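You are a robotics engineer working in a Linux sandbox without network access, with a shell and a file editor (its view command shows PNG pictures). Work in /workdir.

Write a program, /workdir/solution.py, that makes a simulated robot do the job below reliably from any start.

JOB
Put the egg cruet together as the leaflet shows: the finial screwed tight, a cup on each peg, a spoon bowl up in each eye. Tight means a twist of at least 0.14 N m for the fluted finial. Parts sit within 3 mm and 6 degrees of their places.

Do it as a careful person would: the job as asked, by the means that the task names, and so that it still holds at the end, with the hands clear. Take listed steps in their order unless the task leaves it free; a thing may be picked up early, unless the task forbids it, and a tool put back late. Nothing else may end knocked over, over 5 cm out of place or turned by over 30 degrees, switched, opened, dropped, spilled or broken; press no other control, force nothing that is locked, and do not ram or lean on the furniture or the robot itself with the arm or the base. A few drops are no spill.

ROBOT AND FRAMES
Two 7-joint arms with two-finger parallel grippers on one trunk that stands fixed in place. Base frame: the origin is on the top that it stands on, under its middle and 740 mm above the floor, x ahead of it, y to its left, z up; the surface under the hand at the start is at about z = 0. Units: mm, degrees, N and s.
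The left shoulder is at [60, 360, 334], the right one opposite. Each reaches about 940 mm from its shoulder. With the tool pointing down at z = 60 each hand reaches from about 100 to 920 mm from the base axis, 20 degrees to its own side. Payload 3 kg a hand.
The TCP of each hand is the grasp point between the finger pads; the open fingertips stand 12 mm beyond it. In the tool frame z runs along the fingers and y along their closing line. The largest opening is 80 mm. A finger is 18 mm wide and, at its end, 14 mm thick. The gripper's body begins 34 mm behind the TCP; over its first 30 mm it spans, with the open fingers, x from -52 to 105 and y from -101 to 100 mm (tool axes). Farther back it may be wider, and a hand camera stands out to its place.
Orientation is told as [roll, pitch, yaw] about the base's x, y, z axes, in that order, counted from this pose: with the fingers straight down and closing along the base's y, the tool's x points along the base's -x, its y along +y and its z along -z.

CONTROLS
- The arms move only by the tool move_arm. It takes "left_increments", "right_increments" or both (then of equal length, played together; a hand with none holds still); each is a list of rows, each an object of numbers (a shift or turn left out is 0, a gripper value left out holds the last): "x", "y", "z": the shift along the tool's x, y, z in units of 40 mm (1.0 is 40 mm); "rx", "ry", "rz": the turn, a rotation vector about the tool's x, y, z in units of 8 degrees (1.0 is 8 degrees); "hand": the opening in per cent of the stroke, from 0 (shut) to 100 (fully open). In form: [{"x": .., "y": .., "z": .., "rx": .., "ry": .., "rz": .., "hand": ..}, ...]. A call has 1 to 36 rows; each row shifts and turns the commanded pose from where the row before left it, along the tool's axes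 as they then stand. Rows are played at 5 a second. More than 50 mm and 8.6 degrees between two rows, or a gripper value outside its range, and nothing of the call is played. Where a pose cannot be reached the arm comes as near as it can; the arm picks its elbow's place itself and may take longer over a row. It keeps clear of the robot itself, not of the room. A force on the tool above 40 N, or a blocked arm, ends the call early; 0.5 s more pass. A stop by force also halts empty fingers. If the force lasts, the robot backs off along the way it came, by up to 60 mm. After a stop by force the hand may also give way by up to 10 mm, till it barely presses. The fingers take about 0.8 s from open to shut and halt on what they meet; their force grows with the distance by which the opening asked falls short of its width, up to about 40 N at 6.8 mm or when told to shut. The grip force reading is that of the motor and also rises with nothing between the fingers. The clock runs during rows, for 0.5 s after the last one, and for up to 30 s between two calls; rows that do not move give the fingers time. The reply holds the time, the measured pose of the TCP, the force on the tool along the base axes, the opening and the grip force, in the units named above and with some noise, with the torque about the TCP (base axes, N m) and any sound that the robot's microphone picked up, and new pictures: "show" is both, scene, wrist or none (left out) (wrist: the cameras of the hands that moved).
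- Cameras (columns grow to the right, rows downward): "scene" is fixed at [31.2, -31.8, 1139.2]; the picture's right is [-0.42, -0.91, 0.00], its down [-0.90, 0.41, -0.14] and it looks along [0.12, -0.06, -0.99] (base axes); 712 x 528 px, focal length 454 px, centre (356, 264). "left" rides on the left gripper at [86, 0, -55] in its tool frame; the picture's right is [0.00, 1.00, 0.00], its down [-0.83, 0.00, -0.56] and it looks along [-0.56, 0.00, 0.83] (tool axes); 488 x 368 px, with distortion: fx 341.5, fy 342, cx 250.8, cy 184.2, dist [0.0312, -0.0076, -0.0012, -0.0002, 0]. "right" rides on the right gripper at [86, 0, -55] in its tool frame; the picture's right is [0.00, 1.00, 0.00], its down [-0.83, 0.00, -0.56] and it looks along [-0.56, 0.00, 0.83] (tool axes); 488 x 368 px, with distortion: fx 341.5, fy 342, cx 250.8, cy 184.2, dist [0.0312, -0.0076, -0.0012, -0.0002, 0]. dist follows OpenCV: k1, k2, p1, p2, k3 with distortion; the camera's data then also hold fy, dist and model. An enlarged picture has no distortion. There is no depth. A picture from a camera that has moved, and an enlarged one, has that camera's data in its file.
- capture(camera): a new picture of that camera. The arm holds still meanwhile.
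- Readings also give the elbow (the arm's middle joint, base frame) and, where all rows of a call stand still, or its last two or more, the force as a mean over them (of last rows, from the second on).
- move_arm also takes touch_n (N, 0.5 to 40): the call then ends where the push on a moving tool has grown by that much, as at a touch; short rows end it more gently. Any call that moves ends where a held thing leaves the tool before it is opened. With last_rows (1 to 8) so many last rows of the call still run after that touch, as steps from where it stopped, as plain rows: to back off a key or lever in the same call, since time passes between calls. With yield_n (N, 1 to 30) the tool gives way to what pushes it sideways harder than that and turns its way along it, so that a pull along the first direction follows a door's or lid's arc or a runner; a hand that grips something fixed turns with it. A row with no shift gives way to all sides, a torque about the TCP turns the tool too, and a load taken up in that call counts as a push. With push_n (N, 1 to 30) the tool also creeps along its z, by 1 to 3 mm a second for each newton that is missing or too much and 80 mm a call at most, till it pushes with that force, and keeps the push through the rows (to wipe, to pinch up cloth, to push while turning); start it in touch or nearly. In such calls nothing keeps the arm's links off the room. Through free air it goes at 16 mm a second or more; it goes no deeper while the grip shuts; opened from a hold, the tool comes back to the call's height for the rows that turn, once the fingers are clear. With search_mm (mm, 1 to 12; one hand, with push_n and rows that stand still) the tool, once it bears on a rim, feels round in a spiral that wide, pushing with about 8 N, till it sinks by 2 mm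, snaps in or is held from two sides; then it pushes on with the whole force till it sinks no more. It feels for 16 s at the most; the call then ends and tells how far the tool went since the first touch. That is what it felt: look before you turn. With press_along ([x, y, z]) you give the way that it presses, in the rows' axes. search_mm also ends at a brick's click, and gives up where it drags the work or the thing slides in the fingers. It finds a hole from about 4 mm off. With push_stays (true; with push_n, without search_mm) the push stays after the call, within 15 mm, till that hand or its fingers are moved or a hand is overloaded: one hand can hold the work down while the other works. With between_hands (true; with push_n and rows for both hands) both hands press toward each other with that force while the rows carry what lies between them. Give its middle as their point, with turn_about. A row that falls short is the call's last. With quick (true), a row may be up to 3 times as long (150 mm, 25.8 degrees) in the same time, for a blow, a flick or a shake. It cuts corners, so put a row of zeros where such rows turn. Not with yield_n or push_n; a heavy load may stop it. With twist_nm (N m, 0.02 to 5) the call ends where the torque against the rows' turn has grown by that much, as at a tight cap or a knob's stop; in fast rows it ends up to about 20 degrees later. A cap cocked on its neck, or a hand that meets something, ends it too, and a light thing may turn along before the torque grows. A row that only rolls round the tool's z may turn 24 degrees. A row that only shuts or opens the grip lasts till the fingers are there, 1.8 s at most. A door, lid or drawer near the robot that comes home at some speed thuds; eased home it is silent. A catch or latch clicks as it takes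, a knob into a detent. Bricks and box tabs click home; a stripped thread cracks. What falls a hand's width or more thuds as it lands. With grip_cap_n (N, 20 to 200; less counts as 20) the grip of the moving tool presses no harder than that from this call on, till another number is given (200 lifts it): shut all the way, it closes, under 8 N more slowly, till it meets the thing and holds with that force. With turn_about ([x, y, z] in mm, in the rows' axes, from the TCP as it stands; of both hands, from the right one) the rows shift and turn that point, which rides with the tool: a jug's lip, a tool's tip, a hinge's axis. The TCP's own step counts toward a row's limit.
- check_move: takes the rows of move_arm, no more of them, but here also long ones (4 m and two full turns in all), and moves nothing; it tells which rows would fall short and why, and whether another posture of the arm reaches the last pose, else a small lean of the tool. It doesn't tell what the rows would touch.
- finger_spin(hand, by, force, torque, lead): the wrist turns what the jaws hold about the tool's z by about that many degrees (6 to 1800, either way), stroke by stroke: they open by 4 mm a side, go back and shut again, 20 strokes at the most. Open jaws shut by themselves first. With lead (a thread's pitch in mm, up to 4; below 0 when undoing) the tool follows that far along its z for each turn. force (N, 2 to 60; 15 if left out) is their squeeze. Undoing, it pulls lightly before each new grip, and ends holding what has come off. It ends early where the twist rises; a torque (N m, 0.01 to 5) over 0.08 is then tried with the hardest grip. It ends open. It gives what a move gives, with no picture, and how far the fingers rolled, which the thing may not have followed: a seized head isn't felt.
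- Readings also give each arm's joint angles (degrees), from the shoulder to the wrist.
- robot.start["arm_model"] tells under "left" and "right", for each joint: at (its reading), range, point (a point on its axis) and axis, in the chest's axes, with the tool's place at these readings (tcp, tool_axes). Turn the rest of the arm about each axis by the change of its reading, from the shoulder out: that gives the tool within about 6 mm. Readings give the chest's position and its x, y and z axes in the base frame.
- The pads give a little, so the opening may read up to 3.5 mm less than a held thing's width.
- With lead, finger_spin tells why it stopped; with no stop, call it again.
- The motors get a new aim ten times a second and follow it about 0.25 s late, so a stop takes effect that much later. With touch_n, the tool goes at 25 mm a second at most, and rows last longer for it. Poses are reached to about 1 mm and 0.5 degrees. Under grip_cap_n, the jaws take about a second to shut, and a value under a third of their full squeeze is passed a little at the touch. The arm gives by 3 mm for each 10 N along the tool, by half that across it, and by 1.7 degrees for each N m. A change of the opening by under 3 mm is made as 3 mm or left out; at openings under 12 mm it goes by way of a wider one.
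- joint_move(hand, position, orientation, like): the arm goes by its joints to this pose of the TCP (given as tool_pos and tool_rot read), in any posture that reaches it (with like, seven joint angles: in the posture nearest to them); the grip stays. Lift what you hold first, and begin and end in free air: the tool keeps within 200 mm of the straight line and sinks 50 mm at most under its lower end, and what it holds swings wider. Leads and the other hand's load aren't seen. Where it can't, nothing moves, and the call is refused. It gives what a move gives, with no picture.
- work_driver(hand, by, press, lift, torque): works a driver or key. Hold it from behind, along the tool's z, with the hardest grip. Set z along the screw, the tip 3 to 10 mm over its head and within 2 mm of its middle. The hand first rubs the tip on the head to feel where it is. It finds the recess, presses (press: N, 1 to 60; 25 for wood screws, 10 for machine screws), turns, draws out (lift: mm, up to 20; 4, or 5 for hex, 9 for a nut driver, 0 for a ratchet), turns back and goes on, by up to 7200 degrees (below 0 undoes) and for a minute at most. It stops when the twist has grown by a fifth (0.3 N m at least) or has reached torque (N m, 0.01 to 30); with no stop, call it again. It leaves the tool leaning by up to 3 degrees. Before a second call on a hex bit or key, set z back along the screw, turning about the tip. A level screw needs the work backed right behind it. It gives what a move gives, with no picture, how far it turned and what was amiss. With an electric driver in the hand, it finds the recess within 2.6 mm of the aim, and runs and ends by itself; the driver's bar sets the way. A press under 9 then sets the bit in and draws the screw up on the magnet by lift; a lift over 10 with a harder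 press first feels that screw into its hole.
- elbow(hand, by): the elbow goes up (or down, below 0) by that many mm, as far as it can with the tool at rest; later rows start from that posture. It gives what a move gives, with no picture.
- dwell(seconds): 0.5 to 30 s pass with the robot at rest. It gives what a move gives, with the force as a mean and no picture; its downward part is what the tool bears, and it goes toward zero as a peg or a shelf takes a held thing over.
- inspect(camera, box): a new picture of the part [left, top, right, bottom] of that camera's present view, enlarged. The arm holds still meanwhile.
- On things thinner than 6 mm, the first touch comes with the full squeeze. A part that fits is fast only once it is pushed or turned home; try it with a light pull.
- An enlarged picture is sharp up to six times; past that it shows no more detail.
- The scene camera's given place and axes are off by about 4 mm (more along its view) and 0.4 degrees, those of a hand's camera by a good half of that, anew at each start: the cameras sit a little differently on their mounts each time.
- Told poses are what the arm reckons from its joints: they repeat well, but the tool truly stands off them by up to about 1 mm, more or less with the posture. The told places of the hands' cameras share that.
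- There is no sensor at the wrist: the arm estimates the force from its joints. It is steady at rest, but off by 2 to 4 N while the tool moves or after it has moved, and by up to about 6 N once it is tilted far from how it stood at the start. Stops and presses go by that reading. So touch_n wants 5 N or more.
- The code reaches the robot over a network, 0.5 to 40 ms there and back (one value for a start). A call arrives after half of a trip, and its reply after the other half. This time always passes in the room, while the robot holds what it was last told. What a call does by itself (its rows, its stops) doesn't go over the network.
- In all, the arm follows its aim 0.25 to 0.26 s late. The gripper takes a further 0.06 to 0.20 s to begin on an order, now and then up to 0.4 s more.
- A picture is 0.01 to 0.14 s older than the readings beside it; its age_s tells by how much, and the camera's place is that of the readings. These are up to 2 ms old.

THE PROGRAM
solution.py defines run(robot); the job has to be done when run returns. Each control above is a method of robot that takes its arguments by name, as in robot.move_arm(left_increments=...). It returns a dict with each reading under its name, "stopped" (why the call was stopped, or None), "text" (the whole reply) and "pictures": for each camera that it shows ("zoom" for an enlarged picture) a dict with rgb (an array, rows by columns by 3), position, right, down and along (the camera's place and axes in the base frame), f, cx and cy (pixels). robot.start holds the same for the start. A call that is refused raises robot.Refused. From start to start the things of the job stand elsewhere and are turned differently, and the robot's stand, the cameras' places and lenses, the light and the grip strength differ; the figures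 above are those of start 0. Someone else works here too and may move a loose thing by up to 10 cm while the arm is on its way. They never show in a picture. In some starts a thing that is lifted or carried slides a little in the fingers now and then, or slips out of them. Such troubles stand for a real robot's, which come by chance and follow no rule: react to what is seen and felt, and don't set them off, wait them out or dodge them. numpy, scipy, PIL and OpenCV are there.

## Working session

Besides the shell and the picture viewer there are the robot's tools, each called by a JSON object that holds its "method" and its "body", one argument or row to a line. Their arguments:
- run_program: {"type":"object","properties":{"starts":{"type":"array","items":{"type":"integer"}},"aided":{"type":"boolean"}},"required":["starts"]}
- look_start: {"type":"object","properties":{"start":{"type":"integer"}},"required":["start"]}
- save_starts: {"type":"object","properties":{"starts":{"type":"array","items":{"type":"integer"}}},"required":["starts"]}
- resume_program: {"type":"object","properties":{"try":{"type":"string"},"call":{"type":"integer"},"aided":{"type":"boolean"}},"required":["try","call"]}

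Start 0 reads:
time: 0.0
left_tool_pos: [557.1, 57.2, 285.7]
left_tool_rot: [0.0, 0.0, 0.0]
left_ft_force: [0.0, 0.0, 0.0]
left_ft_torque: [0.0, 0.0, 0.0]
left_finger_gap: 80.0
left_finger_force: 0.0
left_joint angles: [24.9, 8.5, 6.7, 114.9, -1.2, 56.8, 32.2]
left_elbow: [172.0, 298.0, 635.2]
right_tool_pos: [547.5, -419.1, 353.4]
right_tool_rot: [0.0, 0.0, 0.1]
right_ft_force: [0.0, 0.0, 0.0]
right_ft_torque: [0.0, 0.0, 0.0]
right_finger_gap: 80.0
right_finger_force: 0.1
right_joint angles: [-6.7, -10.6, -0.2, 127.3, -0.1, 63.2, -7.0]
right_elbow: [83.1, -362.9, 660.1]
chest position: [-0.2, 0.0, 334.1]
chest axes: [[1.0, 0.0, 0.0], [0.0, 1.0, 0.0], [0.0, 0.0, 1.0]]
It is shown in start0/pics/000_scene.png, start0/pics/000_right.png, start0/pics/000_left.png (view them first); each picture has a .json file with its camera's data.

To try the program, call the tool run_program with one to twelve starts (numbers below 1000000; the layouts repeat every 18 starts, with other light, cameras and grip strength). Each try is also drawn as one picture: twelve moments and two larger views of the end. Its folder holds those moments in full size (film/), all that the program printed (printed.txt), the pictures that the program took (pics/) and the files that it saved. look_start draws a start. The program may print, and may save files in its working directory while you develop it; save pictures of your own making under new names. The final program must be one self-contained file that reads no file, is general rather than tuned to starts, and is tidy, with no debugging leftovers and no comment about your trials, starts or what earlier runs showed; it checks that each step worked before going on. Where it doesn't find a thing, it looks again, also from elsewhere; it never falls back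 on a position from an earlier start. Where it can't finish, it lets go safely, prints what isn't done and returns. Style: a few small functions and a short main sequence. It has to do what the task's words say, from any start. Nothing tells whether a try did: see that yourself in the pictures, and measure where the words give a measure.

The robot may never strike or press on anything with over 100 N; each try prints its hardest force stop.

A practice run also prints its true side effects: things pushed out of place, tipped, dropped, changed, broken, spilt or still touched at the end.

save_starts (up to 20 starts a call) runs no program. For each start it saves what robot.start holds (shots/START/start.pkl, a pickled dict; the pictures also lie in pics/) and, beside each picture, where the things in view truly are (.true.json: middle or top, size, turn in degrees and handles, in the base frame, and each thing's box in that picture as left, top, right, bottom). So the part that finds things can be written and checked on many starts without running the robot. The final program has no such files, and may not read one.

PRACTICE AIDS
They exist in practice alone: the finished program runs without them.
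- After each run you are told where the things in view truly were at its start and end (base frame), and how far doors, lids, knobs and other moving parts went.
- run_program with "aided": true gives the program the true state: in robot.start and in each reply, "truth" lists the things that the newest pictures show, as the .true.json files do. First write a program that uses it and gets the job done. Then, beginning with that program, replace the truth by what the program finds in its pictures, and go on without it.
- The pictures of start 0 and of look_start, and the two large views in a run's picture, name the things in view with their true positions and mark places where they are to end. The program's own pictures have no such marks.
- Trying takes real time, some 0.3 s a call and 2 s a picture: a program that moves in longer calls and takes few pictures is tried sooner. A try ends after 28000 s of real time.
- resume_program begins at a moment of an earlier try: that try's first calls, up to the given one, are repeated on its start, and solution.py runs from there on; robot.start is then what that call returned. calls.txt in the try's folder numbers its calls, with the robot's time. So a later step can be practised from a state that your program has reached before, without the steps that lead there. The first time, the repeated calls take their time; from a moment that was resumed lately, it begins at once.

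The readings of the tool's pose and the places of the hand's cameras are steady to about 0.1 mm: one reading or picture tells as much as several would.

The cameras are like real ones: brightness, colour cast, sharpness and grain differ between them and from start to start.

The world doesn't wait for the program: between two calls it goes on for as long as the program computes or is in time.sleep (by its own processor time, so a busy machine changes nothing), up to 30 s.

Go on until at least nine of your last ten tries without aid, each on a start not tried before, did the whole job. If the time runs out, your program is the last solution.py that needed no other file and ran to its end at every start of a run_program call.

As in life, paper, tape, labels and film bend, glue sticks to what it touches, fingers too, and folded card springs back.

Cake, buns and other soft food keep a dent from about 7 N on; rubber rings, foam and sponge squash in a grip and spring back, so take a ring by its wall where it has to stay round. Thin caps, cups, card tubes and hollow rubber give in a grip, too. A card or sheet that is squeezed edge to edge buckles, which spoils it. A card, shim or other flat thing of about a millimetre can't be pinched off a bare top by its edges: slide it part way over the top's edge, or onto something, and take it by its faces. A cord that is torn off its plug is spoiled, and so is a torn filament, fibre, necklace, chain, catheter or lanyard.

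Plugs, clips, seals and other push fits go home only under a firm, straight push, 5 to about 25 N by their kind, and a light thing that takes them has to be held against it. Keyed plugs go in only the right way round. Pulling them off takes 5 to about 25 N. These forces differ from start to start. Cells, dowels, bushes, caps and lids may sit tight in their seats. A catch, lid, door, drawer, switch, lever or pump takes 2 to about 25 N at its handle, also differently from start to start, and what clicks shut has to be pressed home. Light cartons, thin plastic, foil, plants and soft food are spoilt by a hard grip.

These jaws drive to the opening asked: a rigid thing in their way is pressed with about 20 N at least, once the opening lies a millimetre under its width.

```bash
cd /workdir; ls -laR . | head -50; cat start0/pics/*.json; nproc; python3 -c "import cv2, scipy, numpy; print(cv2.__version__, scipy.__version__, numpy.__version__)"
```

```text
.:
total 16
drwxr-xr-x  4 agent agent 4096 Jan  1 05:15 .
drwxr-xr-x 22 root  root  4096 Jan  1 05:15 ..
drwxr-xr-x  2 agent agent 4096 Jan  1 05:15 pics
drwxr-xr-x  3 agent agent 4096 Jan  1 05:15 start0

./pics:
total 8
drwxr-xr-x 2 agent agent 4096 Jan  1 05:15 .
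drwxr-xr-x 4 agent agent 4096 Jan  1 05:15 ..

./start0:
total 12
drwxr-xr-x 3 agent agent 4096 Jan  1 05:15 .
drwxr-xr-x 4 agent agent 4096 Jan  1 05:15 ..
drwxr-xr-x 2 agent agent 4096 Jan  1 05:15 pics

./start0/pics:
total 920
drwxr-xr-x 2 agent agent   4096 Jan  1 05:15 .
drwxr-xr-x 3 agent agent   4096 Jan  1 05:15 ..
-rw-r--r-- 1 agent agent    268 Jan  1  1970 000_left.json
-rw-r--r-- 1 agent agent 217385 Jan  1  1970 000_left.png
-rw-r--r-- 1 agent agent    274 Jan  1  1970 000_right.json
-rw-r--r-- 1 agent agent 207960 Jan  1  1970 000_right.png
-rw-r--r-- 1 agent agent    196 Jan  1  1970 000_scene.json
-rw-r--r-- 1 agent agent 487888 Jan  1  1970 000_scene.png
{"position": [471.7, 57.7, 340.3], "right": [-0.0004, 1.0, 0.0005], "down": [0.8266, 0.0, 0.5628], "along": [0.5628, 0.0006, -0.8266], "f": 341.5, "cx": 250.8, "cy": 184.2, "fy": 342.0, "dist": [0.0312, -0.0076, -0.0012, -0.0002, 0], "model": "radial", "age_s": 0.048}{"position": [461.4, -419.5, 408.7], "right": [-0.0031, 1.0, -0.0004], "down": [0.8265, 0.0028, 0.5629], "along": [0.5629, 0.0014, -0.8265], "f": 341.5, "cx": 250.8, "cy": 184.2, "fy": 342.0, "dist": [0.0312, -0.0076, -0.0012, -0.0002, 0], "model": "radial", "age_s": 0.023}{"position": [31.2, -31.8, 1139.2], "right": [-0.4153, -0.9097, 0.0], "down": [-0.9013, 0.4114, -0.1356], "along": [0.1234, -0.0563, -0.9908], "f": 453.6, "cx": 356.0, "cy": 264.0, "age_s": 0.106}2
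4.12.0 1.16.1 2.3.5
```

View /workdir/start0/pics/000_scene.png

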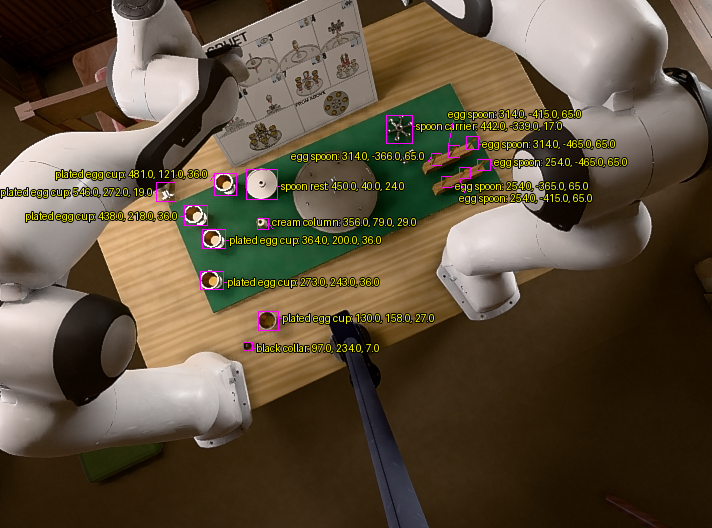

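View /workdir/start0/pics/000_right.png

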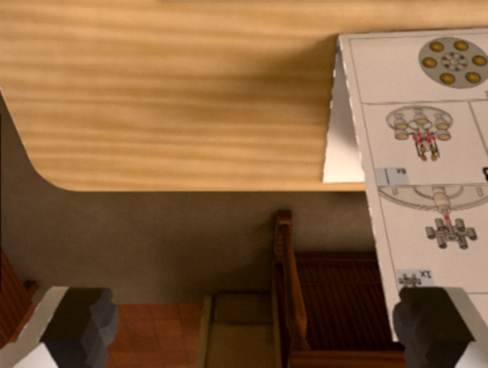

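View /workdir/start0/pics/000_left.png

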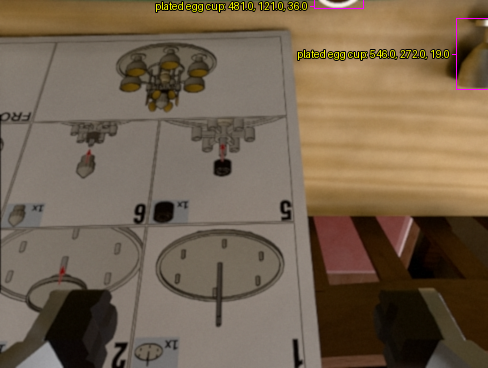

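{"method": "save_starts", "body": {
  "starts": [0,1,2,3,4,5,6,7,8,9,10,11,12,13,14,15,16,17]
}}

```text
shots/0: start.pkl, pics/000_scene.true.json, pics/000_right.true.json, pics/000_left.true.json
shots/1: start.pkl, pics/000_scene.true.json, pics/000_right.true.json, pics/000_left.true.json
shots/2: start.pkl, pics/000_scene.true.json, pics/000_right.true.json, pics/000_left.true.json
shots/3: start.pkl, pics/000_scene.true.json, pics/000_right.true.json, pics/000_left.true.json
shots/4: start.pkl, pics/000_scene.true.json, pics/000_right.true.json, pics/000_left.true.json
shots/5: start.pkl, pics/000_scene.true.json, pics/000_right.true.json, pics/000_left.true.json
shots/6: start.pkl, pics/000_scene.true.json, pics/000_right.true.json, pics/000_left.true.json
shots/7: start.pkl, pics/000_scene.true.json, pics/000_right.true.json, pics/000_left.true.json
shots/8: start.pkl, pics/000_scene.true.json, pics/000_right.true.json, pics/000_left.true.json
shots/9: start.pkl, pics/000_scene.true.json, pics/000_right.true.json, pics/000_left.true.json
shots/10: start.pkl, pics/000_scene.true.json, pics/000_right.true.json, pics/000_left.true.json
shots/11: start.pkl, pics/000_scene.true.json, pics/000_right.true.json, pics/000_left.true.json
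shots/12: start.pkl, pics/000_scene.true.json, pics/000_right.true.json, pics/000_left.true.json
shots/13: start.pkl, pics/000_scene.true.json, pics/000_right.true.json, pics/000_left.true.json
shots/14: start.pkl, pics/000_scene.true.json, pics/000_right.true.json, pics/000_left.true.json
shots/15: start.pkl, pics/000_scene.true.json, pics/000_right.true.json, pics/000_left.true.json
shots/16: start.pkl, pics/000_scene.true.json, pics/000_right.true.json, pics/000_left.true.json
shots/17: start.pkl, pics/000_scene.true.json, pics/000_right.true.json, pics/000_left.true.json
```

```bash
cd /workdir; ls -R shots/0; cat shots/0/pics/000_scene.true.json; echo; python3 -c "
import pickle
d=pickle.load(open('shots/0/start.pkl','rb'))
for k,v in d.items():
    if k=='pictures':
        for c,p in v.items(): print(c,{a:(b if a!='rgb' else b.shape) for a,b in p.items()})
    else: print(k,repr(v))
"
```

```text
shots/0:
pics
start.pkl

shots/0/pics:
000_left.json
000_left.png
000_left.true.json
000_right.json
000_right.png
000_right.true.json
000_scene.json
000_scene.png
000_scene.true.json
{"time_s": 0.0, "things": [{"name": "spoon rest", "centre": [450.0, 40.0, 24.0], "size": [76.0, 76.0, 30.0], "yaw": -90.0, "tilt": 0, "foot_top_z": [9.0, 39.0], "box": [246, 169, 277, 199]}, {"name": "cream column", "centre": [356.0, 79.0, 29.0], "size": [21.0, 21.0, 40.0], "yaw": 113.0, "tilt": 0, "foot_top_z": [9.0, 49.0], "box": [257, 218, 268, 229]}, {"name": "spoon carrier", "centre": [442.0, -339.0, 17.0], "size": [62.0, 71.0, 16.0], "yaw": -66.0, "tilt": 0, "foot_top_z": [9.0, 25.0], "box": [386, 115, 412, 143]}, {"name": "black collar", "centre": [97.0, 234.0, 7.0], "size": [18.0, 18.0, 14.0], "yaw": -72.0, "tilt": 0, "foot_top_z": [0.0, 14.0], "box": [243, 342, 252, 350]}, {"name":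 "plated egg cup", "centre": [273.0, 243.0, 36.0], "size": [44.0, 42.0, 54.0], "yaw": 65.0, "tilt": 0, "foot_top_z": [9.0, 63.0], "box": [200, 271, 223, 289]}, {"name": "egg spoon", "centre": [254.0, -365.0, 65.0], "size": [20.0, 5.0, 111.0], "yaw": -90.0, "tilt": 1, "foot_top_z": [9.0, 120.0], "box": [441, 176, 451, 187]}, {"name": "plated egg cup", "centre": [130.0, 158.0, 27.0], "size": [44.0, 42.0, 54.0], "yaw": 52.0, "tilt": 0, "foot_top_z": [0.0, 54.0], "box": [258, 311, 278, 330]}, {"name": "egg spoon", "centre": [254.0, -415.0, 65.0], "size": [20.0, 5.0, 111.0], "yaw": -90.0, "tilt": 1, "foot_top_z": [9.0, 120.0], "box": [459, 167, 470, 178]}, {"name": "plated egg cup", "centre": [438.0, 218.0, 36.0], "size": [44.0, 42.0, 54.0], "yaw": -117.0, "tilt": 0, "foot_top_z": [9.0, 63.0], "box": [184, 205, 207, 225]}, {"name": "egg spoon", "centre": [254.0, -465.0, 65.0], "size": [20.0, 5.0, 111.0], "yaw": -90.0, "tilt": 1, "foot_top_z": [9.0, 120.0], "box": [477, 159, 490, 170]}, {"name": "plated egg cup", "centre": [546.0, 272.0, 19.0], "size": [44.0, 42.0, 54.0], "yaw": 4.0, "tilt": 81, "foot_top_z": [-7.0, 45.0], "box": [156, 182, 175, 201]}, {"name": "egg spoon", "centre": [314.0, -366.0, 65.0], "size": [20.0, 5.0, 111.0], "yaw": -90.0, "tilt": 1, "foot_top_z": [9.0, 120.0], "box": [431, 153, 441, 165]}, {"name": "plated egg cup", "centre": [481.0, 121.0, 36.0], "size": [44.0, 42.0, 54.0], "yaw": 83.0, "tilt": 0, "foot_top_z": [9.0, 63.0], "box": [214, 173, 236, 195]}, {"name": "egg spoon", "centre": [314.0, -415.0, 65.0], "size": [20.0, 5.0, 111.0], "yaw": -90.0, "tilt": 1, "foot_top_z": [9.0, 120.0], "box": [448, 145, 459, 157]}, {"name": "plated egg cup", "centre": [364.0, 200.0, 36.0], "size": [44.0, 42.0, 54.0], "yaw": 132.0, "tilt": 0, "foot_top_z": [9.0, 63.0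], "box": [202, 229, 225, 248]}, {"name": "egg spoon", "centre": [314.0, -465.0, 65.0], "size": [20.0, 5.0, 111.0], "yaw": -90.0, "tilt": 1, "foot_top_z": [9.0, 120.0], "box": [466, 136, 478, 149]}]}
stopped None
text 'time: 0.0\nleft_tool_pos: [557.1, 57.2, 285.7]\nleft_tool_rot: [0.0, 0.0, 0.0]\nleft_ft_force: [0.0, 0.0, 0.0]\nleft_ft_torque: [0.0, 0.0, 0.0]\nleft_finger_gap: 80.0\nleft_finger_force: 0.0\nleft_joint angles: [24.9, 8.5, 6.7, 114.9, -1.2, 56.8, 32.2]\nleft_elbow: [172.0, 298.0, 635.2]\nright_tool_pos: [547.5, -419.1, 353.4]\nright_tool_rot: [0.0, 0.0, 0.1]\nright_ft_force: [0.0, 0.0, 0.0]\nright_ft_torque: [0.0, 0.0, 0.0]\nright_finger_gap: 80.0\nright_finger_force: 0.1\nright_joint angles: [-6.7, -10.6, -0.2, 127.3, -0.1, 63.2, -7.0]\nright_elbow: [83.1, -362.9, 660.1]\nchest position: [-0.2, 0.0, 334.1]\nchest axes: [[1.0, 0.0, 0.0], [0.0, 1.0, 0.0], [0.0, 0.0, 1.0]]'
time 0.0
left_tool_pos [557.1, 57.2, 285.7]
left_tool_rot [0.0, 0.0, 0.0]
left_ft_force [0.0, 0.0, 0.0]
left_ft_torque [0.0, 0.0, 0.0]
left_finger_gap 80.0
left_finger_force 0.0
left_joint angles [24.9, 8.5, 6.7, 114.9, -1.2, 56.8, 32.2]
left_elbow [172.0, 298.0, 635.2]
right_tool_pos [547.5, -419.1, 353.4]
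right_tool_rot [0.0, 0.0, 0.1]
right_ft_force [0.0, 0.0, 0.0]
right_ft_torque [0.0, 0.0, 0.0]
right_finger_gap 80.0
right_finger_force 0.1
right_joint angles [-6.7, -10.6, -0.2, 127.3, -0.1, 63.2, -7.0]
right_elbow [83.1, -362.9, 660.1]
chest position [-0.2, 0.0, 334.1]
chest axes [[1.0, 0.0, 0.0], [0.0, 1.0, 0.0], [0.0, 0.0, 1.0]]
scene {'position': array([  31.2,  -31.8, 1139.2]), 'right': array([-0.4153, -0.9097,  0.    ]), 'down': array([-0.9013,  0.4114, -0.1356]), 'along': array([ 0.1234, -0.0563, -0.9908]), 'f': 453.6, 'cx': 356.0, 'cy': 264.0, 'age_s': 0.106, 'rgb': (528, 712, 3)}
right {'position': array([ 461.4, -419.5,  408.7]), 'right': array([-3.1e-03,  1.0e+00, -4.0e-04]), 'down': array([0.8265, 0.0028, 0.5629]), 'along': array([ 0.5629,  0.0014, -0.8265]), 'f': 341.5, 'cx': 250.8, 'cy': 184.2, 'fy': 342.0, 'dist': array([ 0.0312, -0.0076, -0.0012, -0.0002,  0.    ]), 'model': 'radial', 'age_s': 0.023, 'rgb': (368, 488, 3)}
left {'position': array([471.7,  57.7, 340.3]), 'right': array([-4.e-04,  1.e+00,  5.e-04]), 'down': array([0.8266, 0.    , 0.5628]), 'along': array([ 5.628e-01,  6.000e-04, -8.266e-01]), 'f': 341.5, 'cx': 250.8, 'cy': 184.2, 'fy': 342.0, 'dist': array([ 0.0312, -0.0076, -0.0012, -0.0002,  0.    ]), 'model': 'radial', 'age_s': 0.048, 'rgb': (368, 488, 3)}
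arm_model {'left': {'at': [24.91, 8.47, 6.69, 114.85, -1.2, 56.75, 32.19], 'range': [[-164.0, 164.0], [-99.0, 99.0], [-164.0, 164.0], [6.0, 174.0], [-164.0, 164.0], [-33.0, 179.0], [-209.0, 119.0]], 'point': [[60.0, 360.0, 0.0], [60.0, 360.0, 0.0], [102.2, 340.4, 312.6], [171.7, 297.5, 300.5], [482.6, 103.9, 158.9], [482.6, 103.9, 158.9], [557.1, 57.1, 51.9]], 'axis': [[0.0, 0.0, -1.0], [0.4212, 0.907, 0.0], [-0.1336, 0.062, -0.9891], [0.5229, 0.8522, -0.0172], [-0.7078, 0.4453, 0.5484], [0.5327, 0.8463, 0.0004], [0.0, -0.0004, 1.0]], 'slides': [False, False, False, False, False, False, False], 'tcp': [557.1, 57.1, -48.1], 'tool_axes': [[-1.0, -0.0001, 0.0], [-0.0001, 1.0, 0.0004], [0.0, 0.0004, -1.0]]}, 'right': {'at': [-6.71, -10.55, -0.21, 127.34, -0.08, 63.21, -7.02], 'range': [[-164.0, 164.0], [-99.0, 99.0], [-164.0, 164.0], [6.0, 174.0], [-164.0, 164.0], [-33.0, 179.0], [-209.0, 119.0]], 'point': [[60.0, -360.0, 0.0], [60.0, -360.0, 0.0], [2.5, -353.2, 310.7], [83.0, -363.0, 325.8], [460.3, -408.7, 226.4], [460.3, -408.7, 226.4], [547.6, -419.3, 119.4]], 'axis': [[0.0, 0.0, 1.0], [0.1169, 0.9931, 0.0], [-0.1819, 0.0214, 0.9831], [0.1205, 0.9927, 0.0007], [0.8862, -0.1072, -0.4507], [0.1198, 0.9928, -0.0006], [0.0, -0.0006, -1.0]], 'slides': [False, False, False, False, False, False, False], 'tcp': [547.6, -419.4, 19.4], 'tool_axes': [[-1.0, -0.0025, 0.0], [-0.0025, 1.0, -0.0006], [0.0, -0.0006, -1.0]]}}
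```

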